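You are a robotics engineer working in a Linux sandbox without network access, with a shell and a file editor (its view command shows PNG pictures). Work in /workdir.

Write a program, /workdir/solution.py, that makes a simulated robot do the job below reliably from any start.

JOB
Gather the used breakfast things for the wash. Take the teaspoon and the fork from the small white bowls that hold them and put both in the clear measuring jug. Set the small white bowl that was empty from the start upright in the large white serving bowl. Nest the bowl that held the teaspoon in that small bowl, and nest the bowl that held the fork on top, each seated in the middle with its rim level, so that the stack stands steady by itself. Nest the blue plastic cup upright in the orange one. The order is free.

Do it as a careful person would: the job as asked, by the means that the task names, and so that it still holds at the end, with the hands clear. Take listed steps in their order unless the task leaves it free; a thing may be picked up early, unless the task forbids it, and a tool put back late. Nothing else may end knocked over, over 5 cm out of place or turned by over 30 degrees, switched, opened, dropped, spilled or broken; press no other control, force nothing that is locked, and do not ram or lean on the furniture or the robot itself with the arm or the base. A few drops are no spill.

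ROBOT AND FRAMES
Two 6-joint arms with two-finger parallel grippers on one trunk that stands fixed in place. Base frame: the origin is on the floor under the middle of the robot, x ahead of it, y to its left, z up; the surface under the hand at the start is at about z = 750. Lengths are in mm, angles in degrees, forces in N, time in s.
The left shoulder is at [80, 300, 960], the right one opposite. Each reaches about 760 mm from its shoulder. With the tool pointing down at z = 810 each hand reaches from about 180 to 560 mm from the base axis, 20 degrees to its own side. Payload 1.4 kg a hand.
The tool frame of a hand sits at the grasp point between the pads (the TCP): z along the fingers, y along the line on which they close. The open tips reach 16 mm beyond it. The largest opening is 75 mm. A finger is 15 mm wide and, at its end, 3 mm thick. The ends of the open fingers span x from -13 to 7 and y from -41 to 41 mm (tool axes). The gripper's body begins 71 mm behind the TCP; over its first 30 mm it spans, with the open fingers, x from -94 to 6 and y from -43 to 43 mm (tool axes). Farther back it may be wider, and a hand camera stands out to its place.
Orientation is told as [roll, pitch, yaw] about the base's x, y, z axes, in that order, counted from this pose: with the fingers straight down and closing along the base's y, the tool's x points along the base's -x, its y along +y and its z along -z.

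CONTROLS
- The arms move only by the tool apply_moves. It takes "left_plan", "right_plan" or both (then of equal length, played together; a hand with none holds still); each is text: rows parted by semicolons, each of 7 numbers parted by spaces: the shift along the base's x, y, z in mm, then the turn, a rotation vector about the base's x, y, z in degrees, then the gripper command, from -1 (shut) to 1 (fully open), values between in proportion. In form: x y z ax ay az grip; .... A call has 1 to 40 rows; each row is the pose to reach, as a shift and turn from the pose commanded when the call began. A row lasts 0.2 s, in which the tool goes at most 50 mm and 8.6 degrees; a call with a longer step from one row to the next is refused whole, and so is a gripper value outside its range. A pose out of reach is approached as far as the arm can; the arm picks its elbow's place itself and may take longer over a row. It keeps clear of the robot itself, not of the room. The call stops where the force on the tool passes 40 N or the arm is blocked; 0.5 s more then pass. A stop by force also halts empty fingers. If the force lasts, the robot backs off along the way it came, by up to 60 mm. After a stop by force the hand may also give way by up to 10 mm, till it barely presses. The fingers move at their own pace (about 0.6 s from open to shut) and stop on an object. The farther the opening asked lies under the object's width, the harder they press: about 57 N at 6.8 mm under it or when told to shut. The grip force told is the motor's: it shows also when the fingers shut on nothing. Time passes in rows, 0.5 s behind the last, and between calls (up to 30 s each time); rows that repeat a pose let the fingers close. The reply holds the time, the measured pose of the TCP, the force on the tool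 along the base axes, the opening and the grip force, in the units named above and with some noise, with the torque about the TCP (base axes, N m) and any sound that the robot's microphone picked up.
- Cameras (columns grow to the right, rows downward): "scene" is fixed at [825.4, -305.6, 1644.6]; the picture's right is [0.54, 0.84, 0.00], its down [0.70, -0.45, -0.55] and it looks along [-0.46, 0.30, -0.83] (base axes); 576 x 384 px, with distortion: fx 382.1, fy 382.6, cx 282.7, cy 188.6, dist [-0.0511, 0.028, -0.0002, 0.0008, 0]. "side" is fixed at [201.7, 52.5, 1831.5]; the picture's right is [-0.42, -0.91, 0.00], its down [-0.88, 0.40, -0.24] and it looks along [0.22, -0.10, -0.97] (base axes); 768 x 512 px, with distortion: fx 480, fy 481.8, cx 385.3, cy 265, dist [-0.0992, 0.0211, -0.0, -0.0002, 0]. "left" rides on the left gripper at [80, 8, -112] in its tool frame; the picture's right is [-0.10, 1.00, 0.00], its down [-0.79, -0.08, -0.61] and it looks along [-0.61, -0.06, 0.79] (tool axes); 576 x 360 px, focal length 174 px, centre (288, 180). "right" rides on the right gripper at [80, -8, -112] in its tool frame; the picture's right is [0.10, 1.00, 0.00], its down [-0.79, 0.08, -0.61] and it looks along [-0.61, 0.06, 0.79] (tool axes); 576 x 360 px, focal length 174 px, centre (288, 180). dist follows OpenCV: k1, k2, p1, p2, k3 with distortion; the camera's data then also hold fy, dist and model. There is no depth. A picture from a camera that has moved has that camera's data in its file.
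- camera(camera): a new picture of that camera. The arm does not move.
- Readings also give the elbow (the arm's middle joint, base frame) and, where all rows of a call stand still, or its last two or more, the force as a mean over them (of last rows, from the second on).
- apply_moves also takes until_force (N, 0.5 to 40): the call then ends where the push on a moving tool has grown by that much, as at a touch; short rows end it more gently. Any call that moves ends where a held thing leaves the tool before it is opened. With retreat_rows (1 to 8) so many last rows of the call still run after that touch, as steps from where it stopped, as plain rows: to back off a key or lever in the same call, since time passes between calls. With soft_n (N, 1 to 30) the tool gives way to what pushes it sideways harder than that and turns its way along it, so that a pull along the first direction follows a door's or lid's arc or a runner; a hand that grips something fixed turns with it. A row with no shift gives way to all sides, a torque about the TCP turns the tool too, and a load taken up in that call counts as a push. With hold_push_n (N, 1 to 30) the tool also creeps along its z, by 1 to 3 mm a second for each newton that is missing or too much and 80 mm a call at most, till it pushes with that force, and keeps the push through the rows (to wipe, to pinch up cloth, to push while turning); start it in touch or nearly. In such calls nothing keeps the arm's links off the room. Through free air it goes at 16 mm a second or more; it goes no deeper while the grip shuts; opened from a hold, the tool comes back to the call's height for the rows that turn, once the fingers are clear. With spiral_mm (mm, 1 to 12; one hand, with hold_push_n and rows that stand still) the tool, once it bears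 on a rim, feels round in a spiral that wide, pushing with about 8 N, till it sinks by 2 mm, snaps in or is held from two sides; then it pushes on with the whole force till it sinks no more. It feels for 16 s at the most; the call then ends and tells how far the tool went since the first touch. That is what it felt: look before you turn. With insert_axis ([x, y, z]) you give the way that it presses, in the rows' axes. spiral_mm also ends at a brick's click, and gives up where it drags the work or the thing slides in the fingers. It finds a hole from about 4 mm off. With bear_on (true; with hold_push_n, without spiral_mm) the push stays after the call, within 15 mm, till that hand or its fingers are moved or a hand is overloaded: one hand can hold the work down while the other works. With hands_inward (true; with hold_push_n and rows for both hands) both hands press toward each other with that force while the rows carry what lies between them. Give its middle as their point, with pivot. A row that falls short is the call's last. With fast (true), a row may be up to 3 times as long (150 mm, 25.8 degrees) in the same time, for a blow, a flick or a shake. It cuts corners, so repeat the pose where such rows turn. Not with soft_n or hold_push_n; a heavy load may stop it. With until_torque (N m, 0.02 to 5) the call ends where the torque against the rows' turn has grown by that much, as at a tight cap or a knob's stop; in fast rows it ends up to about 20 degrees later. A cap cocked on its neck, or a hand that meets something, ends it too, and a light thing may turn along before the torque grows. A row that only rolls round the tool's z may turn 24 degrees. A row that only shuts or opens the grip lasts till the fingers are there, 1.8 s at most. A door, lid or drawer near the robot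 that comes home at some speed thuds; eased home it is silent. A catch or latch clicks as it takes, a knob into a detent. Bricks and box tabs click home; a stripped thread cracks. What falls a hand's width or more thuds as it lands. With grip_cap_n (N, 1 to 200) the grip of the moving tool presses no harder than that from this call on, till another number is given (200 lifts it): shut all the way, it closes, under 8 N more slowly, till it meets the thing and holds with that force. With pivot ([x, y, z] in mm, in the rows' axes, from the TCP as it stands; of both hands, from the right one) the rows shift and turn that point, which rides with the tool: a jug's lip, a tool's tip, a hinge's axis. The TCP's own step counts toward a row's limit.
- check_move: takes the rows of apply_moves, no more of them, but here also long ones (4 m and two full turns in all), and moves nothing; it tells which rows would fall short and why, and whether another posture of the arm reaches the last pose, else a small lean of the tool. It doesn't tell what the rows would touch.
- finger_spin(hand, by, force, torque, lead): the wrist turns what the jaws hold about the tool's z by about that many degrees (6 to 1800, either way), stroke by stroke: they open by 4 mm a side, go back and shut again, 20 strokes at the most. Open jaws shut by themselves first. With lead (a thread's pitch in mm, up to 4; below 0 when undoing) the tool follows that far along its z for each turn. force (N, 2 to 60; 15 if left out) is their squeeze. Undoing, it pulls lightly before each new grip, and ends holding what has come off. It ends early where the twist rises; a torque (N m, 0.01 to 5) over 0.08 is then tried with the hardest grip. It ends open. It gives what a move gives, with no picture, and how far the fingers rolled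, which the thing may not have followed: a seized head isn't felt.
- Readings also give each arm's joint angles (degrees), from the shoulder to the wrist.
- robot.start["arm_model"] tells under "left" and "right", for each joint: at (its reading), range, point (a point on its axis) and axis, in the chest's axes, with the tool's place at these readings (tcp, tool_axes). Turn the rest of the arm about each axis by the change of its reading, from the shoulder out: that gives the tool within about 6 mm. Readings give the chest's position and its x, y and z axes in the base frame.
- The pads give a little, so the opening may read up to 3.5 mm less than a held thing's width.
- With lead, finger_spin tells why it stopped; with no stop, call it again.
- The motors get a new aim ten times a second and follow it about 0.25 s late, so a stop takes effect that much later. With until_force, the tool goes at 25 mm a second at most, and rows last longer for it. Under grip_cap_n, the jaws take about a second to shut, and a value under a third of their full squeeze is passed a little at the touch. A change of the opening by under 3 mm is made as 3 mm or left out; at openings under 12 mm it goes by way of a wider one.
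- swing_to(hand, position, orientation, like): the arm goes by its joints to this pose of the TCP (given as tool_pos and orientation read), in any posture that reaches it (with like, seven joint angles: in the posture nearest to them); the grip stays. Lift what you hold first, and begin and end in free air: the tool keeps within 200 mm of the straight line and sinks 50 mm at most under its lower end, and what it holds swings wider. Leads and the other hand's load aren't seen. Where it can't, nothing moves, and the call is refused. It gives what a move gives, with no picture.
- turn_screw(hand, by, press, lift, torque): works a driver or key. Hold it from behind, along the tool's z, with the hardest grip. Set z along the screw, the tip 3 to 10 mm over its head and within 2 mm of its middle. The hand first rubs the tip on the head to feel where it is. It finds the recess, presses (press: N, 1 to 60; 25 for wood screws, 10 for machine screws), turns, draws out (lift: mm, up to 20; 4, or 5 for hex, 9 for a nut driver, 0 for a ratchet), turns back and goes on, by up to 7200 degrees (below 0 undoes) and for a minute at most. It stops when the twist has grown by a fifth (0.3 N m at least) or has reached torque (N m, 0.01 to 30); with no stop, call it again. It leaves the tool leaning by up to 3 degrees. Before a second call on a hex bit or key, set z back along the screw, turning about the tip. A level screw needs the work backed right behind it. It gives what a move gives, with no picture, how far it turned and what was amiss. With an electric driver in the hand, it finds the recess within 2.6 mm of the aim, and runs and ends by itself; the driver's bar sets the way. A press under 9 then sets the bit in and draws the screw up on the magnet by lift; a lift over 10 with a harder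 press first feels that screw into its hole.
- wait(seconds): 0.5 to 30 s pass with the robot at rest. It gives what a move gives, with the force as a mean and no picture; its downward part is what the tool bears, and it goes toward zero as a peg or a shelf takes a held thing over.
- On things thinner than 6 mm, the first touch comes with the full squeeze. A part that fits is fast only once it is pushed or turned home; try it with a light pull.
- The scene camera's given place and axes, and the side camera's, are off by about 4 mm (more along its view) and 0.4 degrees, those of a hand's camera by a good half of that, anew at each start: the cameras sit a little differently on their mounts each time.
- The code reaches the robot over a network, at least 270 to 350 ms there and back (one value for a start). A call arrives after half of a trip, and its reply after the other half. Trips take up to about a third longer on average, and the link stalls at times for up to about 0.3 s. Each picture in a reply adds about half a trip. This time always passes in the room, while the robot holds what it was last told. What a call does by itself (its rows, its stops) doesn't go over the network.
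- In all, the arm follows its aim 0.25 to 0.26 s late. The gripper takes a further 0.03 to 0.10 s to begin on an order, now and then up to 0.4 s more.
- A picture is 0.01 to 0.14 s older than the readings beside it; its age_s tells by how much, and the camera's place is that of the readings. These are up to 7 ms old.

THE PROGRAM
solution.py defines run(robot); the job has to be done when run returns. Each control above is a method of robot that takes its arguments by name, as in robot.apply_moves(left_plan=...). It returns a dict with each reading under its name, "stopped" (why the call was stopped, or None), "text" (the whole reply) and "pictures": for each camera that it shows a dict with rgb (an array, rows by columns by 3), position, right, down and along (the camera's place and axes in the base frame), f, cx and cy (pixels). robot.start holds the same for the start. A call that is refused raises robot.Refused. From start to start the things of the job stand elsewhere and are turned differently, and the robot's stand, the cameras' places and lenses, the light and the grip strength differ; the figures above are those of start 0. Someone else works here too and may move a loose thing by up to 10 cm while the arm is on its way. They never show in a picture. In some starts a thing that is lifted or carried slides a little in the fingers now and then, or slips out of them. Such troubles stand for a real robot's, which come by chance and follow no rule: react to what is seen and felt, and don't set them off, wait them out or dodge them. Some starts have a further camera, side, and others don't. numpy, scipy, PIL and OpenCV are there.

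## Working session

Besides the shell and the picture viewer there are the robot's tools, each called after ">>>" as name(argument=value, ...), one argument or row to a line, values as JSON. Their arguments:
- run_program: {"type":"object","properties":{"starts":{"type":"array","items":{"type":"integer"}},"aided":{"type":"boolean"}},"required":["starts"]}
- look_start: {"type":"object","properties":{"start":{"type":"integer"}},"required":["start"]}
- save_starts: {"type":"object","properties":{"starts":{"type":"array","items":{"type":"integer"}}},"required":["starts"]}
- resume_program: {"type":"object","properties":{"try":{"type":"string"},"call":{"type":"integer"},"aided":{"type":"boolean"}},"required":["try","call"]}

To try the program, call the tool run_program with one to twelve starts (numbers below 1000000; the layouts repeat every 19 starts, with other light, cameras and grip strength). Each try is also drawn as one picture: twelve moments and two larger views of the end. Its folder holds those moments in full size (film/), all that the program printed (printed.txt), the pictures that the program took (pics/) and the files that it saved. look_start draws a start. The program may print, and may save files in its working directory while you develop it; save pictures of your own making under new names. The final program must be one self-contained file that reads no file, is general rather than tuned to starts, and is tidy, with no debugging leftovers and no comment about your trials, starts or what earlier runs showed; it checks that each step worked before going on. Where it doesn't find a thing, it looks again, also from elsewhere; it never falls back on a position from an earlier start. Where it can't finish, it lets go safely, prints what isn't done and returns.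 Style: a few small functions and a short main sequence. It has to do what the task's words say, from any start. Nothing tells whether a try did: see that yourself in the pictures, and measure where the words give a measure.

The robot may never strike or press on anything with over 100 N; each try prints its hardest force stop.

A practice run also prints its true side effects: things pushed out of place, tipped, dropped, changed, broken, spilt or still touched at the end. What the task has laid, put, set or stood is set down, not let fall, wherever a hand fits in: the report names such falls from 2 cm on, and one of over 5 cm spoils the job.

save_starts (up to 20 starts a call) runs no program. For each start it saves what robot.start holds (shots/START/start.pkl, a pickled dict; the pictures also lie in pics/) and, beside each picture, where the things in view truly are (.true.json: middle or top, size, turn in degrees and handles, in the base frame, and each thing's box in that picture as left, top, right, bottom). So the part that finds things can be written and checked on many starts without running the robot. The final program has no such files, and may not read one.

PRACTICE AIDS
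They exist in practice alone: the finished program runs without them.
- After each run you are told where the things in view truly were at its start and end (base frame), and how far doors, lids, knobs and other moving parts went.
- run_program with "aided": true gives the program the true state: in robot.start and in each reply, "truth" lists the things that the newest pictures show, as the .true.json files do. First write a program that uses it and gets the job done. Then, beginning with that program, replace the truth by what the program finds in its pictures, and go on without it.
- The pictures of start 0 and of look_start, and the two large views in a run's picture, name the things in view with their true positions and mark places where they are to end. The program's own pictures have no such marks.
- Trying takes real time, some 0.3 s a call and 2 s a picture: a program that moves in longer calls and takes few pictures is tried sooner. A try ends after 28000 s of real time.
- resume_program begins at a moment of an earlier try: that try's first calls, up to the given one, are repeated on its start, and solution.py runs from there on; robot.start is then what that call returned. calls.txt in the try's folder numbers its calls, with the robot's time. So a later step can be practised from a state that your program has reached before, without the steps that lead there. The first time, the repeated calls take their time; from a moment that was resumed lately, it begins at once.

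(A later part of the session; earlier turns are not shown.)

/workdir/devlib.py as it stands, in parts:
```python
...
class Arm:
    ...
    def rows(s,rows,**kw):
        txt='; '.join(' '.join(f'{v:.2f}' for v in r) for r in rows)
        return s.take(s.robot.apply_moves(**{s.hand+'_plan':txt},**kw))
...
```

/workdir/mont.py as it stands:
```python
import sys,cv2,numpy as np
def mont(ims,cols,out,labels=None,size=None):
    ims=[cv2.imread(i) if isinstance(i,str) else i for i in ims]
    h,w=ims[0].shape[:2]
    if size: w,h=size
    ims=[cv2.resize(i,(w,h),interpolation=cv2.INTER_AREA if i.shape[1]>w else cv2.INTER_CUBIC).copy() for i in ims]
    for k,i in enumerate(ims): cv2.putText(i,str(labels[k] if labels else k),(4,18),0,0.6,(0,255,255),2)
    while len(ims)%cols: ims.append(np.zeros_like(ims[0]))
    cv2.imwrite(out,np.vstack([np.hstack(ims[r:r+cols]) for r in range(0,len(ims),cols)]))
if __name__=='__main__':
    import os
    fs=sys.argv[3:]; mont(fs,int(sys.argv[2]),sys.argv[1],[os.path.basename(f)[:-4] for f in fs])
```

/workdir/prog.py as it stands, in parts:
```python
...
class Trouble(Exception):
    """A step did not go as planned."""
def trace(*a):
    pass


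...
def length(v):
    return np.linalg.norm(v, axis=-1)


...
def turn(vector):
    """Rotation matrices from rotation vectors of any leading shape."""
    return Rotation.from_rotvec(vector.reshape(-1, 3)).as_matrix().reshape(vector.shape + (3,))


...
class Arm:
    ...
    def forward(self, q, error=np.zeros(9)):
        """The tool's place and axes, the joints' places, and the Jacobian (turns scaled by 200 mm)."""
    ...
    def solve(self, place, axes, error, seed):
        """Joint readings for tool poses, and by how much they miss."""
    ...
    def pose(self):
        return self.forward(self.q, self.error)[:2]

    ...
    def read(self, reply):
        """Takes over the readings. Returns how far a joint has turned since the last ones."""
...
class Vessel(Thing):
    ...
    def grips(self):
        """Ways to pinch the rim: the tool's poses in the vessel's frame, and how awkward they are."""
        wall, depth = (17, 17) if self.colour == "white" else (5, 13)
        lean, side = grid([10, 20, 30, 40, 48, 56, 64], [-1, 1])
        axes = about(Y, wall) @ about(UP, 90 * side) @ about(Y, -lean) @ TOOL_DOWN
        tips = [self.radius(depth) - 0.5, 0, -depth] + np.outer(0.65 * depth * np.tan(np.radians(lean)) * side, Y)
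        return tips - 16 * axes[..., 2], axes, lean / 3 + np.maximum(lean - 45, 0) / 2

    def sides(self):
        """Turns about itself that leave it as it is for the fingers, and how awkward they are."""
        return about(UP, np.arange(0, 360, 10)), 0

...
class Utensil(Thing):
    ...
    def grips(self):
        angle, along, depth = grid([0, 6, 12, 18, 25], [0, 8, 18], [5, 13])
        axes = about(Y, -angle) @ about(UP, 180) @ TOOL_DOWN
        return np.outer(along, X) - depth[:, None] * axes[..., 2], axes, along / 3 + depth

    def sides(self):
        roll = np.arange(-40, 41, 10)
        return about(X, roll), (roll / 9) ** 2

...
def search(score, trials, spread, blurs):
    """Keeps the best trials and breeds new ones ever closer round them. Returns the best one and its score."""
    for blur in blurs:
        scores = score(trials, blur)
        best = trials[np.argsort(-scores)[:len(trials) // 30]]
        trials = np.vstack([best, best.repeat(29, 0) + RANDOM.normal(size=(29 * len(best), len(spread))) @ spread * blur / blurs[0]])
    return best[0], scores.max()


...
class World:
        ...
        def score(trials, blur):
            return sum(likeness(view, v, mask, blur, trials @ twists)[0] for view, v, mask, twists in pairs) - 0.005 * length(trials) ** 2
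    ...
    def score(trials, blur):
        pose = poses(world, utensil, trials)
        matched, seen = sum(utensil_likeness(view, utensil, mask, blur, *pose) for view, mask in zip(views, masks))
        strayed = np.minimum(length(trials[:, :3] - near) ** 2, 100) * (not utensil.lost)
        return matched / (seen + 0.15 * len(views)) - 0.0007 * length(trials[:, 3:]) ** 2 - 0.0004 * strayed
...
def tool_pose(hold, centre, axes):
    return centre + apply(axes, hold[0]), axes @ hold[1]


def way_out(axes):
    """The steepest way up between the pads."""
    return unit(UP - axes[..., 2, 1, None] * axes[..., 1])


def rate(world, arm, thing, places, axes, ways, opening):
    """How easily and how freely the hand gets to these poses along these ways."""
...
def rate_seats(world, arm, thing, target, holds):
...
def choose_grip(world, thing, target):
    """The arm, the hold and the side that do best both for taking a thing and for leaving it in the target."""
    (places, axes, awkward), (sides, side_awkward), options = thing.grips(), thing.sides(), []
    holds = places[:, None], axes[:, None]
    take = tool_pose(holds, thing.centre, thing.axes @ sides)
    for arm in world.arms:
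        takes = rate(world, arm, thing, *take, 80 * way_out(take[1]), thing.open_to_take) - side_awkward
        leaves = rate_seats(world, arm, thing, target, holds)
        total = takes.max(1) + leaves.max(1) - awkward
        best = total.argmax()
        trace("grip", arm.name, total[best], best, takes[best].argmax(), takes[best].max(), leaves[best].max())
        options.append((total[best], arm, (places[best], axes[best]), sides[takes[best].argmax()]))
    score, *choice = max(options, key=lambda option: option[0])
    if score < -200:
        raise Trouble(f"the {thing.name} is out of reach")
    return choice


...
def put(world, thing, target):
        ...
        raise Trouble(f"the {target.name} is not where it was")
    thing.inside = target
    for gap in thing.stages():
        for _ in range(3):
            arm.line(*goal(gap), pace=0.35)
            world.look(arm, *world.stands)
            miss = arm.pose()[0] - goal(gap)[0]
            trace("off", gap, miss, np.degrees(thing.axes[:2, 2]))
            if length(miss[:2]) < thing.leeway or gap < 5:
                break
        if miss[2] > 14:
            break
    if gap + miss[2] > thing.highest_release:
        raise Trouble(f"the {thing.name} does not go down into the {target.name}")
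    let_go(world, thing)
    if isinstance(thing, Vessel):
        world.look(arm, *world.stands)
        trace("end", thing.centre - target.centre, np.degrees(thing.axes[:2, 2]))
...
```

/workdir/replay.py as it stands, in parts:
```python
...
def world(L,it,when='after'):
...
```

```bash
cd /workdir; cat wrap.py mock.py replay.py lg.sh; cat solution.py
```

```text
# dev wrapper: logging around prog.py
import pickle, traceback, sys, time, copy
import numpy as np, cv2
import prog as P
np.set_printoptions(precision=1,suppress=True,linewidth=250,legacy='1.25')
OUT=open('dbg.txt','w',buffering=1); ITEMS=[]; MOVES=[]; G=dict(calls=0,truth=[],last={},all={})
def fmt(a): return (f'{a:.2f}' if abs(a)<2 else f'{a:.1f}') if isinstance(a,float) else '['+' '.join(fmt(x) for x in a)+']' if isinstance(a,(list,tuple)) else str(a)
def say(*a): print(G['calls'],*[fmt(x) for x in a],file=OUT)
P.trace=say
NAMES=('teaspoon','fork','cereal bowl','serving bowl','plastic cup','measuring jug')
class Spy:
    def __init__(s,robot,side): 
        s.r=robot; s.start=dict(robot.start); s.Refused=robot.Refused
        s.start['pictures']={k:v for k,v in robot.start['pictures'].items() if side or k!='side'}
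        s.start.pop('truth',None)
    def __getattr__(s,n):
        def f(**k):
            r=getattr(s.r,n)(**k); G['calls']+=1
            if n=='apply_moves': MOVES.append((G['calls'],k,{a:b for a,b in r.items() if a not in('pictures','truth')}))
            if r.get('stopped'): say('STOP',r['stopped'][:150])
            for line in r['text'].split('\n'):
                if 'sound' in line or 'heard' in line or 'short' in line: say('TEXT',line[:200])
            if n=='camera':
                G['pic']=dict(r['pictures'][k['camera']]); G['pic']['rgb']=cv2.imencode('.png',np.asarray(G['pic']['rgb']),[cv2.IMWRITE_PNG_COMPRESSION,1])[1]; G['truth']=[t for t in r.get('truth') or [] if 'centre' in t and t['name'] in NAMES]
                ch=[t for t in G['truth'] if (t['name'],tuple(t['centre']),t['tilt']) not in G['last']]
                for t in ch: G['last'][(t['name'],tuple(t['centre']),t['tilt'])]=1
                if ch: say('      T',*[f"{t['name'][:5]}{[int(x) for x in t['centre']]} y{t['yaw']:.0f} t{t['tilt']} z{int(t['foot_top_z'][0])}".replace(', ',',') for t in ch])
            return r
        return f
def things(w):
    if 'list' not in G: G['list']=w.vessels+w.cutlery
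    return G['list']
def snap(w):
    T=things(w); ix=lambda t: None if t is None else T.index(t)
    return dict(state=w.state(),cov=w.cov.astype(np.float32),arms=[(a.q,a.opening,a.seen_at) for a in w.arms],
        things=[(t.laid,t.arm and w.arms.index(t.arm),ix(t.inside),getattr(t,'seat',None),t.lost) for t in T])
def run(robot,main=None,side=None):
    import os
    if side is None: side=int(os.getcwd().split('start')[-1])%3==0
    spy=Spy(robot,side); pic=P.World.picture; look=P.World.look
    def pic2(w,mount):
        v=pic(w,mount); things(w); G['world']=w
        v.item=dict(cam=mount.name,pic=G['pic'],truth=G['truth'],call=G['calls']); return v
    def look2(w,*mounts):
        before=snap(w); p0=[a.pose()[0] for a in w.arms]; views=look(w,*mounts)
        ITEMS.append(dict(call=G['calls'],before=before,after=snap(w),views=[v.item for v in views]))
        out=[]
        for v in views:
            a=v.mount; out+=[a.name[:2]+('' if v.good else ' BAD')]
            if a in w.arms and len(views)<4 and a is mounts[0]: out+=[a.pose()[0],'d',a.pose()[0]-p0[w.arms.index(a)],'o',a.opening]
            out+=[f"{v.share(w.standing()):.2f}"]+[f"h{v.share([t]):.2f}" for t in w.vessels if t.arm]
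        say('   look',*out)
        return views
    P.World.picture=pic2; P.World.look=look2
    t0=time.process_time()
    try: (main or P.run)(spy)
    except Exception: say(traceback.format_exc()[-1500:]); print('EXCEPTION',traceback.format_exc()[-200:])
    import resource; say('cpu',time.process_time()-t0,'MB',resource.getrusage(0).ru_maxrss//1000)
    summary(spy)
    pickle.dump(dict(start=robot.start,items=ITEMS,moves=MOVES,side=side),open('log.pkl','wb'))

def summary(spy):
    out=open('dbg.txt').read()
    print('calls',G['calls'],'troubles',out.count('TROUBLE'),'BAD',out.count('BAD'),'stops',out.count('STOP'))
# crude offline stand-in for the robot: kinematics, painted vessels, no physics. Only to exercise code paths.
import numpy as np,cv2,pickle,importlib.util,json,sys,os
from scipy.spatial.transform import Rotation as Ro
spec=importlib.util.spec_from_file_location('Q','/workdir/prog_v2.py'); Q=importlib.util.module_from_spec(spec); spec.loader.exec_module(Q)
class Refused(Exception): pass
class Mock:
    Refused=Refused
    def __init__(s,start,events=None):
        s.start=pickle.load(open(f'/workdir/shots/{start}/start.pkl','rb')); s.events=events or (lambda m,kind,arm:None); s.calls=0
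        s.arms={n:Q.Arm(s,n) for n in('left','right')}; s.pose={n:list(a.forward(a.q)[:2]) for n,a in s.arms.items()}
        s.open={n:75. for n in s.arms}; s.held={n:None for n in s.arms}; s.mount={}
        for n in s.arms:
            v=Q.View(n,s.start['pictures'][n]); p,ax=s.pose[n]; s.mount[n]=(ax.T@(v.place-p),ax.T@v.axes)
        import glob
        T={}
        for f in glob.glob(f'/workdir/shots/{start}/pics/*.true.json'):
            d=json.load(open(f)); 
            for t in (d if isinstance(d,list) else d.get('things',[])):
                if 'centre' in t: T[(t['name'],tuple(t['centre']))]=t
        s.things=[]; tops=[k[1] for k in T if k[0]=='plastic beaker']; cups=[k[1] for k in T if k[0]=='plastic cup']
        for (n,c),t in T.items():
            c=np.array(c,float); th=None
            if n=='cereal bowl' and c[2]>770: th=Q.Vessel('bowl','white',Q.BOWL)
            if n=='serving bowl': th=Q.Vessel('serving','white',Q.SERVING_BOWL)
            if n=='measuring jug': th=Q.Vessel('jug','clear',Q.JUG)
            if n=='plastic cup': th=Q.Vessel('cup','blue' if c[1]==min(x[1] for x in cups) else 'orange',Q.CUP)
            if th: th.centre=np.r_[c[:2],750+th.height]; s.things.append(th)
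            if n in('teaspoon','fork'):
                th=Q.Utensil(n,Q.FORK if n=='fork' else Q.TEASPOON); th.axes=Q.about(Q.UP,-90.); th.centre=np.r_[c[0],c[1]+45,823 if n=='fork' else 809]; s.things.append(th)
        for n in s.start['pictures']: s.start['pictures'][n]=s.camera(n)['pictures'][n]
    def reply(s,stopped=None):
        r=dict(stopped=stopped,text='',pictures={},time=s.calls)
        for n,a in s.arms.items():
            p,ax=s.pose[n]; a.q=a.solve(p,ax,np.zeros(9),a.q)[0]
            r[n+'_tool_pos']=list(p); r[n+'_orientation']=list(Ro.from_matrix(ax@Q.TOOL_DOWN).as_euler('xyz',degrees=True))
            r[n+'_joint angles']=list(np.insert(np.degrees(a.q),2,0)); r[n+'_opening']=s.open[n]; r[n+'_ft_force']=[0,0,0]
        return r
    def rest(s,th):
        if isinstance(th,Q.Vessel):
            under=[v for v in s.things if v is not th and isinstance(v,Q.Vessel) and Q.length((v.centre-th.centre)[:2])<(60 if v.name=='serving' else 15)]
            top=max(under,key=lambda v:v.centre[2]+40*(v.name!='serving'),default=None)
            th.centre=np.r_[th.centre[:2],750+th.height if top is None else top.centre[2]+(-24 if top.name=='serving' else 44 if th.name=='cup' else 25)]; th.axes=np.eye(3)
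        elif not any(v.name=='jug' and Q.length((v.centre-th.centre)[:2])<60 for v in s.things):
            th.axes=Q.about(Q.UP,np.degrees(np.arctan2(th.axes[1,0],th.axes[0,0]))); th.centre=np.r_[th.centre[:2],756]
    def wait(s,seconds): return s.reply()
    def apply_moves(s,**k):
        s.calls+=1; n=[x for x in k if x.endswith('_plan')][0][:-5]; rows=np.array([r.split() for r in k[n+'_plan'].split(';')],float)
        d=np.diff(np.vstack([0*rows[0],rows]),axis=0)
        if len(rows)>40 or Q.length(d[:,:3]).max()>50 or Q.length(d[:,3:6]).max()>8.6 or abs(rows[:,6]).max()>1: raise Refused('bad rows')
        p,ax=s.pose[n]; p=p+rows[-1,:3]; ax=Q.turn(np.radians(rows[-1,3:6]))@ax; s.pose[n]=[p,ax]; want=(rows[-1,6]+1)*37.5; th=s.held[n]
        if th: th.axes=ax@th.hold[1].T; th.centre=p-th.axes@th.hold[0]
        if want<1 and s.open[n]>10:
            near=lambda t:Q.length((t.surface()[:72] if isinstance(t,Q.Vessel) else t.surface())-p-8*ax[:,2]).min()
            th=min(s.things,key=near); s.open[n]=0
            if near(th)<22: s.held[n]=th; th.hold=(th.axes.T@(p-th.centre),th.axes.T@ax); s.open[n]=4. if isinstance(th,Q.Vessel) else 8.
        elif want>=1:
            if th: s.held[n]=None; s.rest(th)
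            s.open[n]=want
        return s.reply(s.events(s,'move',n))
    def camera(s,camera):
        s.calls+=1; pic=dict(s.start['pictures'][camera])
        if camera in s.arms:
            p,ax=s.pose[camera]; pic['position']=p+ax@s.mount[camera][0]; pic['right'],pic['down'],pic['along']=(ax@s.mount[camera][1]).T
        v=Q.View(camera,pic); im=np.zeros(v.rgb.shape,np.uint8); im[:]=(130,75,45)
        def fill(pts,col,im=im):
            if ((pts-v.place)@v.axes[:,2]).min()>5: cv2.fillConvexPoly(im,cv2.convexHull(np.int32(np.clip(v.project(pts),-3000,3000)*16)),col,cv2.LINE_AA,4)
        COL=dict(white=((190,190,185),(235,235,230)),blue=((25,45,90),(10,20,50)),orange=((220,90,20),(150,55,10)),clear=((145,100,75),(150,110,85)))
        ves=[t for t in s.things if isinstance(t,Q.Vessel)]
        def key(t):
            base=min((o for o in ves if Q.length((o.centre-t.centre)[:2])<30),key=lambda o:o.centre[2]-o.height); return (-round(Q.length(base.centre-v.place)),t.centre[2]-t.height)
        done=[]
        for t in sorted(ves,key=key):
            lay=im.copy(); fill(t.surface(),COL[t.colour][0],lay); fill(t.surface()[:72],COL[t.colour][1],lay); m=np.ones(im.shape[:2],np.uint8)
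            for o in done:
                if Q.length((o.centre-t.centre)[:2])<30 and t.centre[2]-t.height<o.centre[2]:
                    a=np.zeros_like(m); b=np.zeros_like(m); fill(o.surface(),1,a); fill(o.surface()[:72],1,b); m[(a>0)&(b==0)]=0
            im[m>0]=lay[m>0]; done.append(t)
        for t in s.things:
            if isinstance(t,Q.Utensil):
                for i in range(29): fill(Q.placed(np.vstack([t.spine[i:i+2]+np.outer(sd*t.widths[i:i+2],Q.Y) for sd in(-1,1)]),t.centre,t.axes),(70,75,70))
        for n,a in s.arms.items():
            for part in a.parts(s.open[n])[:4]: fill(Q.placed(part,*s.pose[n]),(25,25,25))
        pic['rgb']=im
        return dict(pictures={camera:pic},text='',stopped=None)
if __name__=='__main__':
    st=int(sys.argv[1]); d=f'/tmp/mock_start{st}'; os.makedirs(d,exist_ok=True); os.chdir(d); sys.path.insert(0,'/workdir')
    ev=None
    if len(sys.argv)>2:
        import mockev; ev=getattr(mockev,sys.argv[2])
    m=Mock(st,ev); import wrap; wrap.run(m)
    for t in m.things: print(t.name,np.round(t.centre),end='; ')
    print()
# offline helpers on logged runs (020 on)
import pickle,cv2,numpy as np,prog as P
from mont import mont
np.set_printoptions(precision=1,suppress=True,linewidth=220,legacy='1.25')
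def load(run): return pickle.load(open(run if run[0]=='/' else f'/workdir/runs/{run}/log.pkl','rb'))
class Fake:
    def __init__(s,L):
        s.start=dict(L['start']); s.start['pictures']={k:v for k,v in s.start['pictures'].items() if L['side'] or k!='side'}; s.pics={}
    def camera(s,camera): return {'pictures':s.pics}
def world(L,it,when='after'):
    w=P.World(Fake(L)); S=it[when]; T=w.vessels+w.cutlery; w.cov=S['cov'].astype(float)
    for a,(q,o,seen) in zip(w.arms,S['arms']): a.q,a.opening,a.seen_at=q,o,seen
    for t,(laid,arm,inside,seat,lost) in zip(T,S['things']):
        t.laid,t.arm,t.inside,t.lost=laid,None if arm is None else w.arms[arm],None if inside is None else T[inside],lost
        if t.arm: t.arm.load=t
        if seat is not None: t.seat=seat
    w.adopt(S['state'].copy(),[]); views=[]
    for v in it['views']:
        w.robot.pics={v['cam']:dict(v['pic'],rgb=cv2.imdecode(v['pic']['rgb'],1))}
        views.append(w.picture(next(m for m in w.stands+w.arms if m.name==v['cam'])))
    return w,views
def draw(w,v,k=2,mask=False):
    im=np.uint8(np.clip(v.rgb[...,::-1],0,255))
    if mask: im[v.clear<.5]//=2
    im=cv2.resize(im,None,fx=k,fy=k,interpolation=cv2.INTER_CUBIC)
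    for t in w.vessels+w.cutlery:
        if t.lost: continue
        pts=t.surface() if t in w.cutlery else np.vstack([t.surface(24)[:24],P.outline(v,t,24)[0]])
        for p in (v.project(pts)+.5)*k-.5:
            if abs(p).max()<4000: cv2.circle(im,tuple(np.int32(p.round())),2,(255,0,255) if t in w.vessels else (0,0,255) if t.name=='fork' else (0,255,0),-1)
    return im
if __name__=='__main__':
    # replay.py RUN out cols call[:cam] ...
    import sys
    L=load(sys.argv[1]); ims=[]; lab=[]
    for c in sys.argv[4:]:
        n,_,cam=c.partition(':'); it=min(L['items'],key=lambda it:abs(it['call']-int(n))); w,views=world(L,it)
        for v in views:
            if v.mount.name.startswith(cam) and (cam or v is views[0]): ims.append(draw(w,v)); lab.append(f"{it['call']} {v.mount.name}")
    cols=int(sys.argv[3]); W=min(1000,1500//cols); mont(ims,cols,sys.argv[2],lab,(W,W*360//576))
# lg.sh RUN from to [width]
f=runs/$1/dbg.txt; [ -f $f ] || f=/tmp/mock_start$1/dbg.txt
awk -v a=$2 -v b=$3 '($1+0>=a && $1+0<=b) || $1!~/^[0-9]/' $f | grep -v "${5:-settle\| shows \|travel}" | sed 's/  */ /g; s/\[ /[/g; s/ \]/]/g' | cut -c1-${4:-150}
import sys
sys.path.insert(0,'/workdir')
import wrap
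def run(robot): wrap.run(robot)
```

```bash
cd /workdir; ./lg.sh 2 60 150 160 | head -70
```

```text
61 seat 115 15.0
66 look sc 0.98 le 0.94 ri 0.92
70 look ri [592.2 -52.7 1057.8] d [0.1 0. 0.2] o 8.0 0.93 sc 0.98
70 off 145 [0.4 -0.4 7.5] [-51.2 -24.]
74 look ri [587.5 -54.4 983.] d [-1.5 -1.7 0.6] o 8.0 0.86 sc 0.98
74 off 95 [-2.2 -1. -17.4] [-51. -23.3]
78 look ri [585.1 -50.9 955.6] d [-0.8 -0.5 -0.2] o 8.0 0.78 sc 0.98
78 off 50 [-2.6 3.4 0.2] [-50.8 -24.7]
82 look ri [590.3 -61.2 927.] d [0.9 0.8 -0.5] o 8.0 0.66 sc 0.97
82 off 22 [4.1 -6.4 -0.3] [-51.8 -22.4]
86 look ri [581.8 -47.5 905.5] d [0.3 0.3 0.1] o 8.0 0.85 sc 0.96
86 off 0 [-3.5 7.4 0.3] [-50.3 -25.6]
98 look sc 0.98 le 0.95 ri 0.94
101 look ri [532.3 -52.6 954.4] d [-4.4 -2.9 -2.5] o 19.9 0.94
104 look ri [542.1 -75.5 969.] d [-0.7 1.1 0.] o 19.9 0.95
104 search fork jug 0.35 [604. -21.1 886.3] outside 0.24 [567.8 35.2 868.]
104 state fork [26.5 37.2 -8.3] [37.7 30.2]
104 STEP teaspoon
109 look sc 0.98 le 0.94 ri 0.95
109 state teaspoon [-194.8 129.8 -86.6] [-0. 0.5]
109 grip left -24.7 19 4 -5.9 -5.8
109 grip right -30.3 9 6 3.4 -18.0
112 look le [385.8 77.9 894.2] d [-0.3 3.7 1.9] o 25.9 0.88
112 track teaspoon 0.78 [381.8 72.2 808.1] [-0.4 1.1 0.2] 1.49
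115 look le [375.3 76.5 862.4] d [-0.4 -0.3 0.] o 25.9 0.92
115 track teaspoon 0.78 [381.7 72.1 806.9] [-0.2 -0.1 -1.2] 1.60
118 look le [383.2 81. 835.8] d [-0.2 -0. -0.2] o 25.9 0.87
118 track teaspoon 0.78 [381.5 71.9 807.6] [-0.2 -0.2 0.7] 0.53
121 look le [379.8 73.4 819.8] d [-0.1 -0.1 -0.2] o 25.9 0.86
121 track teaspoon 0.78 [381.3 72.1 808.3] [-0.2 0.2 0.6] 0.77
121 at [-1.6 -2.9 -0.8]
126 seat 117 -10.4
131 look sc 0.98 le 0.85 ri 0.94
135 look le [582.6 -75. 1050.8] d [0. -0. 0.2] o 8.0 0.99 sc 0.98
135 off 145 [-1.9 6.8 23.] [-46.7 32.3]
135 TROUBLE the teaspoon does not go down into the jug
140 look sc 0.98 le 0.86 ri 0.95
140 state teaspoon [-283.8 403.3 148.2] [-36.2 17.8]
140 seat 117 -6.3
145 look sc 0.98 le 0.94 ri 0.95
149 look le [574.3 -70.4 1031.7] d [-1.3 -0.1 -0.3] o 8.0 0.88 sc 0.98
149 off 145 [-10. 11.3 4.] [-47.1 31.1]
```

```bash
cd /workdir; python3 - <<'E'
s=open('prog.py').read()
s=s.replace("""        scores = score(trials, blur)
        best = trials""","""        scores = np.concatenate([score(trials[first:first + 1000], blur) for first in range(0, len(trials), 1000)])
        best = trials""")
open('prog.py','w').write(s)
s=open('mock.py').read()
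s=s.replace("""        p,ax=s.pose[n]; p=p+rows[-1,:3]; ax=Q.turn(np.radians(rows[-1,3:6]))@ax; s.pose[n]=[p,ax]; want""","""        a=s.arms[n]; p0,ax0=s.cmd[n]; play=np.radians([0.25, 0.8, 0.45, 0.33, 0.38, 0.32])
        for r in rows:
            s.cmd[n]=[p0+r[:3],Q.turn(np.radians(r[3:6]))@ax0]; qc=a.solve(*s.cmd[n],np.zeros(9),a.q)[0]; a.q=np.clip(a.q,qc-play,qc+play)
        p,ax=s.pose[n]=list(a.forward(a.q)[:2]); want""")
s=s.replace("""        s.open={n:75. for n in s.arms};""","""        s.cmd=dict(s.pose); s.open={n:75. for n in s.arms};""")
open('mock.py','w').write(s)
E
time python3 mock.py 2; ./lg.sh 2 100 400 130 "settle\| shows \|travel\| look \|track" | head -80
```

```text
calls 399 troubles 0 BAD 1 stops 0
teaspoon [577. -59. 877.]; jug [578. -59. 895.]; fork [588. -55. 904.]; bowl [600. 250. 825.]; serving [600. 250. 849.]; bowl [602. 250. 850.]; bowl [605. 250. 875.]; cup [ 646. -205.  894.]; cup [ 645. -205.  850.]; 
104 search fork jug 0.34 [610.8 -32.6 881.9] outside 0.24 [581.5 -55.8 849.6]
104 state fork [33.3 25.6 -12.7] [38.6 27.7]
104 STEP teaspoon
109 state teaspoon [-194.6 129.9 -87.] [0. 1.4]
109 grip left -40.5 18 4 -8.1 -27.4
109 grip right -57.3 13 7 -27.7 -16.5
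121 at [0.3 0.1 -1.]
126 seat 115 -35.0
135 off 145 [-0.5 -0.2 0.3] [-46.4 32.1]
139 off 95 [-2.1 1. 1.8] [-46.6 31.8]
143 off 50 [-0.6 0.8 -0.3] [-46.4 32.2]
147 off 22 [0.3 0.2 0.3] [-46.4 32.1]
151 off 0 [-0.3 -0.4 -0.] [-46.3 32.2]
169 search teaspoon jug 0.31 [613.4 -35.2 858.2] outside 0.23 [633. -20.7 830.6]
169 state teaspoon [35.9 23. -36.4] [-49.8 12.6]
169 STEP small bowl
174 state small bowl [-216.1 -10.3 -31.7] [-0. -0.2]
174 grip left 13.4 0 6 9.1 7.6
174 grip right -310.8 12 14 -104.2 -175.8
186 at [0.3 0.2 0.]
193 seat 13 5.1
202 off 103.0 [0.1 0.2 0.2] [0.2 0.1]
206 off 76.0 [0.1 0.4 0.6] [0.1 -0.1]
210 off 12 [1.1 0.8 -2.2] [-0.5 0.6]
214 off -4 [0.3 -0.1 -0.8] [-0.2 0.3]
223 end [0.5 0.9 -26.1] [-0.1 1.4]
228 state small bowl [0.6 1. -26.] [0.6 1.6]
228 STEP teaspoon's bowl
231 state teaspoon's bowl [-215.3 -217.2 -6.] [-0. -0.1]
231 grip left 12.1 0 5 9.1 6.3
231 grip right -274.0 13 24 -104.1 -139.1
243 at [0.4 0.1 0.3]
250 seat 13 2.5
259 off 54.0 [0.7 0.6 -0.4] [-0.1 -0.1]
263 off 27.0 [0.5 0.6 -0.5] [-0.1 0.1]
267 off 12 [0.1 -0.2 -1.6] [-0.4 0.9]
271 off -4 [1.8 -0.9 0.8] [-0.8 0.5]
280 end [4.3 -1.5 23.7] [0.7 0.1]
285 state teaspoon's bowl [4.3 -1.4 23.7] [1. 0.1]
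285 STEP fork's bowl
288 state fork's bowl [-198.7 -421.9 -29.5] [-0.1 0.]
288 grip left 10.5 0 11 9.1 4.8
288 grip right -472.6 9 34 -43.7 -411.4
300 at [-0.2 0. -0.]
307 seat 13 3.2
316 off 54.0 [0.6 0.4 0.2] [0.1 0.1]
320 off 27.0 [0.8 0.3 0.2] [0.1 0.]
324 off 12 [1. 0.1 -0.3] [-0.2 0.2]
328 off -4 [0.2 0.1 -0.9] [-1. -0.1]
337 end [2.6 -0.1 23.2] [0.5 0.]
342 state fork's bowl [2.7 -0.3 23.7] [0.3 -0.2]
342 STEP blue cup
345 state blue cup [-52.5 -97.1 0.1] [-0.1 -0.1]
345 grip left -909.5 13 20 -461.4 -417.2
345 grip right 11.2 7 21 8.5 16.0
357 at [0.7 0.1 -0.2]
364 seat 25 14.6
373 off 68.0 [-0.2 0.1 -0.1] [-0.1 -0.]
377 off 41.0 [0.7 0.4 -0.8] [-0. 0.1]
381 off 12 [0.9 0.4 1.3] [-0.2 0.1]
385 off -4 [0.5 0.2 0.2] [0.1 0.1]
394 end [1. 0.2 43.7] [0.3 -0.]
399 state blue cup [0.9 0.2 44.6] [0.5 0.1]
399 cpu 171.5 MB 695
real	1m57.782s
user	2m50.730s
sys	0m1.763s
```

```bash
cd /workdir; python3 - <<'E'
s=open('prog.py').read()
old=s[s.index("    (places, axes, awkward), (sides, side_awkward), options = thing.grips()"):s.index("    score, *choice = max(options")]
new='''    (sides, side_awkward), options = thing.sides(), []
    for *hold, awkward in zip(*thing.grips()):
        places, axes = tool_pose(hold, thing.centre, thing.axes @ sides)
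        for arm in world.arms:
            takes = rate(world, arm, thing, places, axes, 80 * way_out(axes), thing.open_to_take) - side_awkward
            leaves = rate_seats(world, arm, thing, target, hold).max() if takes.max() > -200 else 0
            options.append((takes.max() + leaves - awkward, arm, hold, sides[takes.argmax()]))
'''
s=s.replace(old,new)
s=s.replace("""    if score < -200:
        raise Trouble(f"the {thing.name} is out""","""    trace("grip", choice[0].name, score, choice[1][0], np.degrees(np.arccos(-choice[1][1][2, 2])))
    if score < -200:
        raise Trouble(f"the {thing.name} is out""")
s=s.replace("""            if length(miss[:2]) < thing.leeway or gap < 5:
                break""","""            if length(miss[:2]) < thing.leeway and miss[2] < 14 or gap < 5:
                break""")
open('prog.py','w').write(s)
E
time OMP_NUM_THREADS=1 python3 mock.py 4; ./lg.sh 4 0 400 130 "settle\| shows \|travel\| look \|track\| off \|state" | head -50
```

```text
calls 459 troubles 0 BAD 1 stops 0
teaspoon [584. -67. 879.]; jug [560. -45. 895.]; fork [570. -40. 904.]; bowl [600. 250. 825.]; serving [600. 250. 849.]; bowl [601. 249. 850.]; bowl [604. 248. 875.]; cup [ 670. -180.  894.]; cup [ 670. -180.  850.]; 
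25 cutlery teaspoon 0.03 [380.6 182.3 816.6]
25 cutlery fork 0.01 [365.7 219.3 821.]
31 cutlery teaspoon 0.77 [382.1 71.6 806.2]
31 cutlery fork 0.39 [379.6 70.8 816.4]
39 cutlery teaspoon 0.47 [403.2 -131.8 816.1]
39 cutlery fork 0.70 [402.1 -133.3 820.9]
39 STEP fork
44 grip right 20.5 [-1.5 0. 4.8] 18.0
56 at [-0. 0.5 0.1]
61 seat 115 15.0
104 search fork jug 0.34 [592.4 -18.5 882.7] outside 0.25 [626.4 -8.3 910.3]
104 STEP teaspoon
109 grip left -36.1 [-4. 0. 12.4] 18.0
121 at [-0. 0.1 0.6]
126 seat 153 -17.1
169 search teaspoon jug 0.48 [593.4 -65.2 863.7] outside 0.50 [581.7 -73.7 874.1]
169 grip right -13.3 [-5.5 0. 11.8] 25.0
181 at [-1.8 1. 0.6]
186 seat 45 -1.88
229 search teaspoon jug 0.47 [597.3 -57.5 867.5] outside 0.44 [597. -62.8 869.2]
229 STEP small bowl
234 grip left 13.3 [75.9 0.8 -1.9] 19.6
246 at [0.3 0.2 0.]
253 seat 13 5.5
283 end [2.5 -0.5 -26.8] [0.8 0.2]
288 STEP teaspoon's bowl
291 grip left 10.5 [75.9 -0.8 -1.9] 19.6
303 at [0.1 0. -0.3]
310 seat 17 3.3
340 end [2. -2. 20.5] [0.6 -0.6]
345 STEP fork's bowl
348 grip left 10.5 [75.9 0.8 -1.9] 19.6
360 at [-0.3 0.1 -0.1]
367 seat 13 4.0
397 end [0.9 0.4 24.1] [-1.1 0.9]
real	2m23.102s
user	2m21.983s
sys	0m0.929s
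```

>>> run_program(
  starts=[0,1,2,5],
  aided=true,
)

```text
start 0: the program ran to its end; ended at 359 s after 225 calls; force stops 0; side effects: none; picture: runs/020_start0/film.png
truly, at the start (base frame, mm): teaspoon middle [330.0, 29.0, 814.0], turned -90.0 degrees; measuring jug middle [510.0, -45.0, 822.0], turned -90.0 degrees; fork middle [350.0, -180.0, 828.0], turned -90.0 degrees; cereal bowl middle [330.0, 240.0, 784.0], turned -90.0 degrees; serving bowl middle [550.0, 250.0, 800.0], turned -90.0 degrees; cereal bowl middle [330.0, 30.0, 784.0], turned -90.0 degrees; cereal bowl top [330.0, 240.0, 758.0], turned -90.0 degrees; cereal bowl middle [350.0, -180.0, 784.0], turned -90.0 degrees; bowl top [330.0, 30.0, 758.0], turned -90.0 degrees; plastic cup middle [485.0, -213.0, 800.0], turned -89.0 degrees; plastic beaker top [586.0, -235.0, 754.0], turned 167.0 degrees; plastic cup middle [586.0, -235.0, 800.0], turned 167.0 degrees; tumbler middle [560.0, -475.0, 796.0], turned -90.0 degrees; tumbler middle [572.0, -568.0, 796.0], turned -90.0 degrees; microfibre cloth middle [665.0, 64.0, 768.0], its own corners [[556.0, 96.0, 755.0], [665.0, 60.0, 753.0], [713.0, 23.0, 753.0], [667.0, 60.0, 791.0]], 31% lying open; hanging loop middle [704.0, -4.0, 753.0]
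truly, at the end (base frame, mm): teaspoon middle [500.0, -30.0, 806.0], turned 109.0 degrees; measuring jug middle [510.0, -38.0, 822.0], turned -83.0 degrees; fork middle [517.0, -17.0, 836.0], turned -138.0 degrees; cereal bowl middle [330.0, 240.0, 784.0], turned -90.0 degrees; serving bowl middle [550.0, 250.0, 800.0], turned -90.0 degrees; cereal bowl middle [330.0, 41.0, 784.0], turned -92.0 degrees; cereal bowl top [330.0, 240.0, 758.0], turned -90.0 degrees; cereal bowl middle [349.0, -180.0, 784.0], turned -92.0 degrees; bowl top [330.0, 41.0, 758.0], turned -92.0 degrees; plastic cup middle [485.0, -213.0, 800.0], turned -89.0 degrees; plastic beaker top [586.0, -235.0, 754.0], turned 167.0 degrees; tumbler middle [560.0, -475.0, 796.0], turned -90.0 degrees; plastic cup middle [586.0, -235.0, 800.0], turned 167.0 degrees
Not done: teaspoon
calls 225 troubles 5 BAD 0 stops 0

start 1: the program ran to its end; ended at 185 s after 119 calls; force stops 0; side effects: none; picture: runs/020_start1/film.png
truly, at the start (base frame, mm): teaspoon middle [480.0, 29.0, 814.0], turned -90.0 degrees; measuring jug middle [681.0, -96.0, 822.0], turned -8.0 degrees; fork middle [500.0, -180.0, 828.0], turned -90.0 degrees; cereal bowl middle [480.0, 240.0, 784.0], turned -90.0 degrees; serving bowl middle [700.0, 250.0, 800.0], turned -90.0 degrees; cereal bowl middle [480.0, 30.0, 784.0], turned -90.0 degrees; cereal bowl top [480.0, 240.0, 758.0], turned -90.0 degrees; cereal bowl middle [500.0, -180.0, 784.0], turned -90.0 degrees; bowl top [480.0, 30.0, 758.0], turned -90.0 degrees; plastic cup middle [737.0, -335.0, 800.0], turned 75.0 degrees; plastic beaker top [709.0, -233.0, 754.0], turned 94.0 degrees; plastic cup middle [709.0, -233.0, 800.0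], turned 94.0 degrees; tumbler middle [710.0, -475.0, 796.0], turned -90.0 degrees; tumbler middle [722.0, -568.0, 796.0], turned -90.0 degrees
truly, at the end (base frame, mm): teaspoon middle [480.0, 29.0, 814.0], turned -90.0 degrees; measuring jug middle [682.0, -96.0, 822.0], turned -8.0 degrees; fork middle [682.0, -86.0, 838.0], turned -153.0 degrees; cereal bowl middle [480.0, 240.0, 784.0], turned -90.0 degrees; serving bowl middle [700.0, 250.0, 800.0], turned -90.0 degrees; cereal bowl middle [480.0, 30.0, 784.0], turned -90.0 degrees; cereal bowl top [480.0, 240.0, 758.0], turned -90.0 degrees; cereal bowl middle [500.0, -180.0, 784.0], turned -90.0 degrees; bowl top [480.0, 30.0, 758.0], turned -90.0 degrees; plastic cup middle [737.0, -335.0, 800.0], turned 75.0 degrees; plastic beaker top [709.0, -233.0, 754.0], turned 94.0 degrees
Not done: fork
calls 119 troubles 5 BAD 0 stops 0

start 2: the program ran to its end; ended at 187 s after 118 calls; force stops 0; side effects: none; picture: runs/020_start2/film.png
truly, at the start (base frame, mm): teaspoon middle [380.0, 29.0, 814.0], turned -90.0 degrees; measuring jug middle [578.0, -59.0, 822.0], turned 95.0 degrees; fork middle [400.0, -180.0, 828.0], turned -90.0 degrees; cereal bowl middle [380.0, 240.0, 784.0], turned -90.0 degrees; serving bowl middle [600.0, 250.0, 800.0], turned -90.0 degrees; cereal bowl middle [380.0, 30.0, 784.0], turned -90.0 degrees; cereal bowl top [380.0, 240.0, 758.0], turned -90.0 degrees; cereal bowl middle [400.0, -180.0, 784.0], turned -90.0 degrees; bowl top [380.0, 30.0, 758.0], turned -90.0 degrees; plastic cup middle [591.0, -304.0, 800.0], turned 90.0 degrees; plastic beaker top [645.0, -205.0, 754.0], turned -168.0 degrees; plastic cup middle [645.0, -205.0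, 800.0], turned -168.0 degrees; tumbler middle [610.0, -475.0, 796.0], turned -90.0 degrees; tumbler middle [622.0, -568.0, 796.0], turned -90.0 degrees; microfibre cloth middle [715.0, 64.0, 768.0], its own corners [[606.0, 96.0, 755.0], [715.0, 60.0, 753.0], [763.0, 23.0, 753.0], [717.0, 60.0, 791.0]], 31% lying open
truly, at the end (base frame, mm): teaspoon middle [380.0, 29.0, 814.0], turned -90.0 degrees; measuring jug middle [578.0, -59.0, 822.0], turned 95.0 degrees; fork middle [590.0, -70.0, 835.0], turned -147.0 degrees; cereal bowl middle [380.0, 240.0, 784.0], turned -90.0 degrees; serving bowl middle [600.0, 250.0, 800.0], turned -90.0 degrees; cereal bowl middle [380.0, 30.0, 784.0], turned -90.0 degrees; cereal bowl top [380.0, 240.0, 758.0], turned -90.0 degrees; cereal bowl middle [400.0, -180.0, 784.0], turned -90.0 degrees; bowl top [380.0, 30.0, 758.0], turned -90.0 degrees; plastic cup middle [591.0, -304.0, 800.0], turned 90.0 degrees; plastic beaker top [645.0, -205.0, 754.0], turned -168.0 degrees
Not done: fork
calls 118 troubles 5 BAD 0 stops 0

start 5: the program ran to its end; ended at 193 s after 118 calls; force stops 0; side effects: none; picture: runs/020_start5/film.png
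truly, at the start (base frame, mm): teaspoon middle [430.0, 79.0, 814.0], turned -90.0 degrees; measuring jug middle [642.0, -40.0, 822.0], turned -2.0 degrees; fork middle [450.0, -130.0, 828.0], turned -90.0 degrees; cereal bowl middle [430.0, 290.0, 784.0], turned -90.0 degrees; serving bowl middle [650.0, 300.0, 800.0], turned -90.0 degrees; cereal bowl middle [430.0, 80.0, 784.0], turned -90.0 degrees; cereal bowl top [430.0, 290.0, 758.0], turned -90.0 degrees; cereal bowl middle [450.0, -130.0, 784.0], turned -90.0 degrees; bowl top [430.0, 80.0, 758.0], turned -90.0 degrees; plastic cup middle [581.0, -238.0, 800.0], turned -179.0 degrees; tumbler middle [660.0, -425.0, 796.0], turned -90.0 degrees; plastic cup middle [706.0, -166.0, 800.0], turned 70.0 degrees; tumbler middle [672.0, -518.0, 796.0], turned -90.0 degrees; microfibre cloth middle [765.0, 114.0, 768.0], its own corners [[656.0, 146.0, 755.0], [765.0, 110.0, 753.0], [813.0, 73.0, 753.0], [767.0, 110.0, 791.0]], 31% lying open
truly, at the end (base frame, mm): teaspoon middle [430.0, 79.0, 814.0], turned -90.0 degrees; measuring jug middle [642.0, -40.0, 822.0], turned -2.0 degrees; fork middle [640.0, -38.0, 836.0], turned -149.0 degrees; cereal bowl middle [430.0, 290.0, 784.0], turned -90.0 degrees; serving bowl middle [650.0, 300.0, 800.0], turned -90.0 degrees; cereal bowl middle [430.0, 80.0, 784.0], turned -90.0 degrees; cereal bowl top [430.0, 290.0, 758.0], turned -90.0 degrees; cereal bowl middle [450.0, -130.0, 784.0], turned -90.0 degrees; bowl top [430.0, 80.0, 758.0], turned -90.0 degrees; plastic cup middle [581.0, -238.0, 800.0], turned -179.0 degrees
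Not done: fork
calls 118 troubles 5 BAD 0 stops 0
```

```bash
cd /workdir; tail -1 /tmp/mock_start4/dbg.txt; ls -d runs/020*
```

```text
459 cpu 142.2 MB 514
runs/020_start0
runs/020_start1
runs/020_start2
runs/020_start5
```

```bash
cd /workdir; ./lg.sh 020_start2 0 400 150 | head -70; grep -h "search\|TROUBLE" runs/020_start[015]/dbg.txt | cut -c1-130
```

```text
5 T teasp[380,29,814] y-90 t0 z807 measu[578,-59,822] y95 t0 z750 fork[400,-180,828] y-90 t1 z815 cerea[380,240,784] y-90 t0 z750 servi[600,250,800] y
8 look sc 0.96 le 0.90 ri 0.96
11 T plast[645,-205,800] y-168 t0 z750
11 look ri [569.6 -310.8 960.7] d [0.6 -2.9 1.1] o 75.0 0.92
14 look ri [599.5 -215.9 953.1] d [-0.1 0.3 -1.1] o 75.0 0.82
17 look ri [546.9 -88.3 1003.7] d [-0.7 1. -1.7] o 75.0 0.91
22 look le [390. 228.9 932.] d [-1.2 -1.3 0.4] o 75.0 0.93
25 look le [388.2 236.1 938.5] d [-2. -1.1 -0.3] o 75.0 0.77
25 cutlery teaspoon 0.17 [328.3 216.2 816.8]
25 cutlery fork 0.12 [305. 212.7 820.3]
28 look le [392.3 15.4 931.7] d [2.4 1.9 -2.7] o 75.0 0.84
31 look le [393. 19.3 936.2] d [-2. -2. 0.1] o 75.0 0.77
31 cutlery teaspoon 0.48 [381. 69.6 808.6]
31 cutlery fork 0.31 [379.7 102. 818.4]
36 look ri [416.5 -183.1 931.4] d [1.1 -0.6 1.2] o 75.0 0.89
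39 look ri [412.8 -176.5 936.9] d [0.6 0.2 -0.4] o 75.0 0.87
39 cutlery teaspoon 0.54 [405.1 -136.6 814.9]
39 cutlery fork 0.54 [404.3 -141.7 818.7]
39 STEP fork
44 look sc 0.86 le 0.80 ri 0.86
44 state fork [-177.4 -64. -76.3] [0. -1.2]
44 grip right 18.8 [6.5 0. 4.8] 18.0
47 look ri [394.3 -148.4 898.1] d [2.5 -0.2 -1.1] o 26.0 0.80
47 track fork 0.54 [404.4 -137.1 815.4] [0.1 4.6 -3.4] -1.35
50 look ri [394.3 -144.5 863.9] d [-1. 0.9 -0.1] o 26.0 0.83
50 track fork 0.57 [404.3 -136.1 815.4] [-0.2 1. 0.] -0.60
53 look ri [399.7 -143.9 837.] d [0.3 -0.2 -0.3] o 26.0 0.78
53 track fork 0.57 [404.4 -132.8 813.2] [0.1 3.3 -2.2] -0.32
56 look ri [404.2 -137.9 818.8] d [0.5 -1. -0.2] o 26.0 0.77
56 track fork 0.57 [404.2 -131.8 812.6] [-0.2 1. -0.6] -0.51
56 at [0.8 0.5 1.5]
61 seat 115 12.4
64 T fork[576,-75,1014] y-159 t79 z916
66 look sc 0.87 le 0.83 ri 0.93
69 T fork[578,-75,1006] y-163 t81 z908
70 look ri [593.9 -71.3 1042.7] d [-0.4 0.6 0.] o 8.8 0.92 sc 0.90
70 off 145 [-1. 0.1 0.1] [-52. -21.9]
73 T fork[576,-76,955] y-160 t80 z857
74 look ri [590.4 -71.3 991.8] d [-0.9 -0.1 1.3] o 8.8 0.74 sc 0.89
74 off 95 [-2.4 1.1 -0.8] [-51.7 -22.7]
77 T fork[578,-81,912] y-162 t81 z814
78 look ri [593.5 -75.8 950.7] d [0.8 -0.1 2.] o 8.8 0.67 sc 0.88
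78 off 50 [2.5 -2.5 3.] [-52. -21.9]
81 T fork[573,-78,880] y-167 t80 z782
82 look ri [587.4 -71.2 919.3] d [-0.1 -1.2 0.7] o 8.8 0.56 sc 0.88
82 off 22 [-2.3 2.5 -0.3] [-51.6 -22.8]
85 T fork[574,-82,859] y-164 t80 z761
86 look ri [590. -77.4 898.3] d [0.3 0.2 0.1] o 8.8 0.75 sc 0.88
86 off 0 [1.2 -3.3 0.7] [-52. -21.8]
96 T fork[590,-70,835] y-147 t61 z745
98 look sc 0.88 le 0.82 ri 0.89
101 look ri [547.6 -87.7 961.4] d [1. -1.7 -1.5] o 19.7 0.84
104 look ri [555.3 -102.5 963.1] d [-1.3 3.4 -0.8] o 19.7 0.86
104 search fork jug 0.36 [615.9 -61.7 868.3] outside 0.45 [707.2 -209.8 837.4]
104 state fork [125.8 -132.7 -57.5] [14.1 -11.6]
104 grip right -478.9 [18. 0. 5.] 0.00
104 TROUBLE the fork is out of reach
109 look sc 0.86 le 0.83 ri 0.89
109 state fork [125.3 -133. -57.5] [14.1 -11.6]
109 grip right -479.9 [18. 0. 5.] 0.00
109 TROUBLE the fork is out of reach
112 look sc 0.86 le 0.83 ri 0.89
112 state fork [125.1 -133.1 -57.6] [14.1 -11.6]
112 grip right -479.9 [18. 0. 5.] 0.00
112 TROUBLE the fork is out of reach
115 look sc 0.86 le 0.82 ri 0.89
115 state fork [124.9 -133.2 -57.6] [14.1 -11.6]
115 grip right -479.7 [18. 0. 5.] 0.00
115 TROUBLE the fork is out of reach
118 look sc 0.85 le 0.83 ri 0.89
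115 search fork jug 0.32 [538.    0.8 876.6] outside 0.29 [ 569.9 -105.7  886.2]
194 search teaspoon jug 0.27 [488.1 -69.3 873.9] outside 0.36 [518.4  37.6 893.6]
199 TROUBLE the teaspoon is not where it was
211 search teaspoon jug 0.31 [455.3 -29.  867.5] outside 0.44 [545.5 124.2 846. ]
211 TROUBLE the teaspoon is out of reach
217 TROUBLE the teaspoon is out of reach
221 TROUBLE the teaspoon is out of reach
225 TROUBLE the teaspoon is out of reach
105 search fork jug 0.32 [711.6 -70.5 873.7] outside 0.40 [ 768.2 -232.5  839.9]
105 TROUBLE the fork is out of reach
110 TROUBLE the fork is out of reach
113 TROUBLE the fork is out of reach
116 TROUBLE the fork is out of reach
119 TROUBLE the fork is out of reach
104 search fork jug 0.35 [667.7 -16.3 870.3] outside 0.40 [ 761.5 -158.2  840.7]
104 TROUBLE the fork is out of reach
109 TROUBLE the fork is out of reach
112 TROUBLE the fork is out of reach
115 TROUBLE the fork is out of reach
118 TROUBLE the fork is out of reach
```

```bash
cd /workdir; python3 replay.py 020_start2 viz/a.png 2 101 104 98:sc 98:ri
```

```text
(no output)
```

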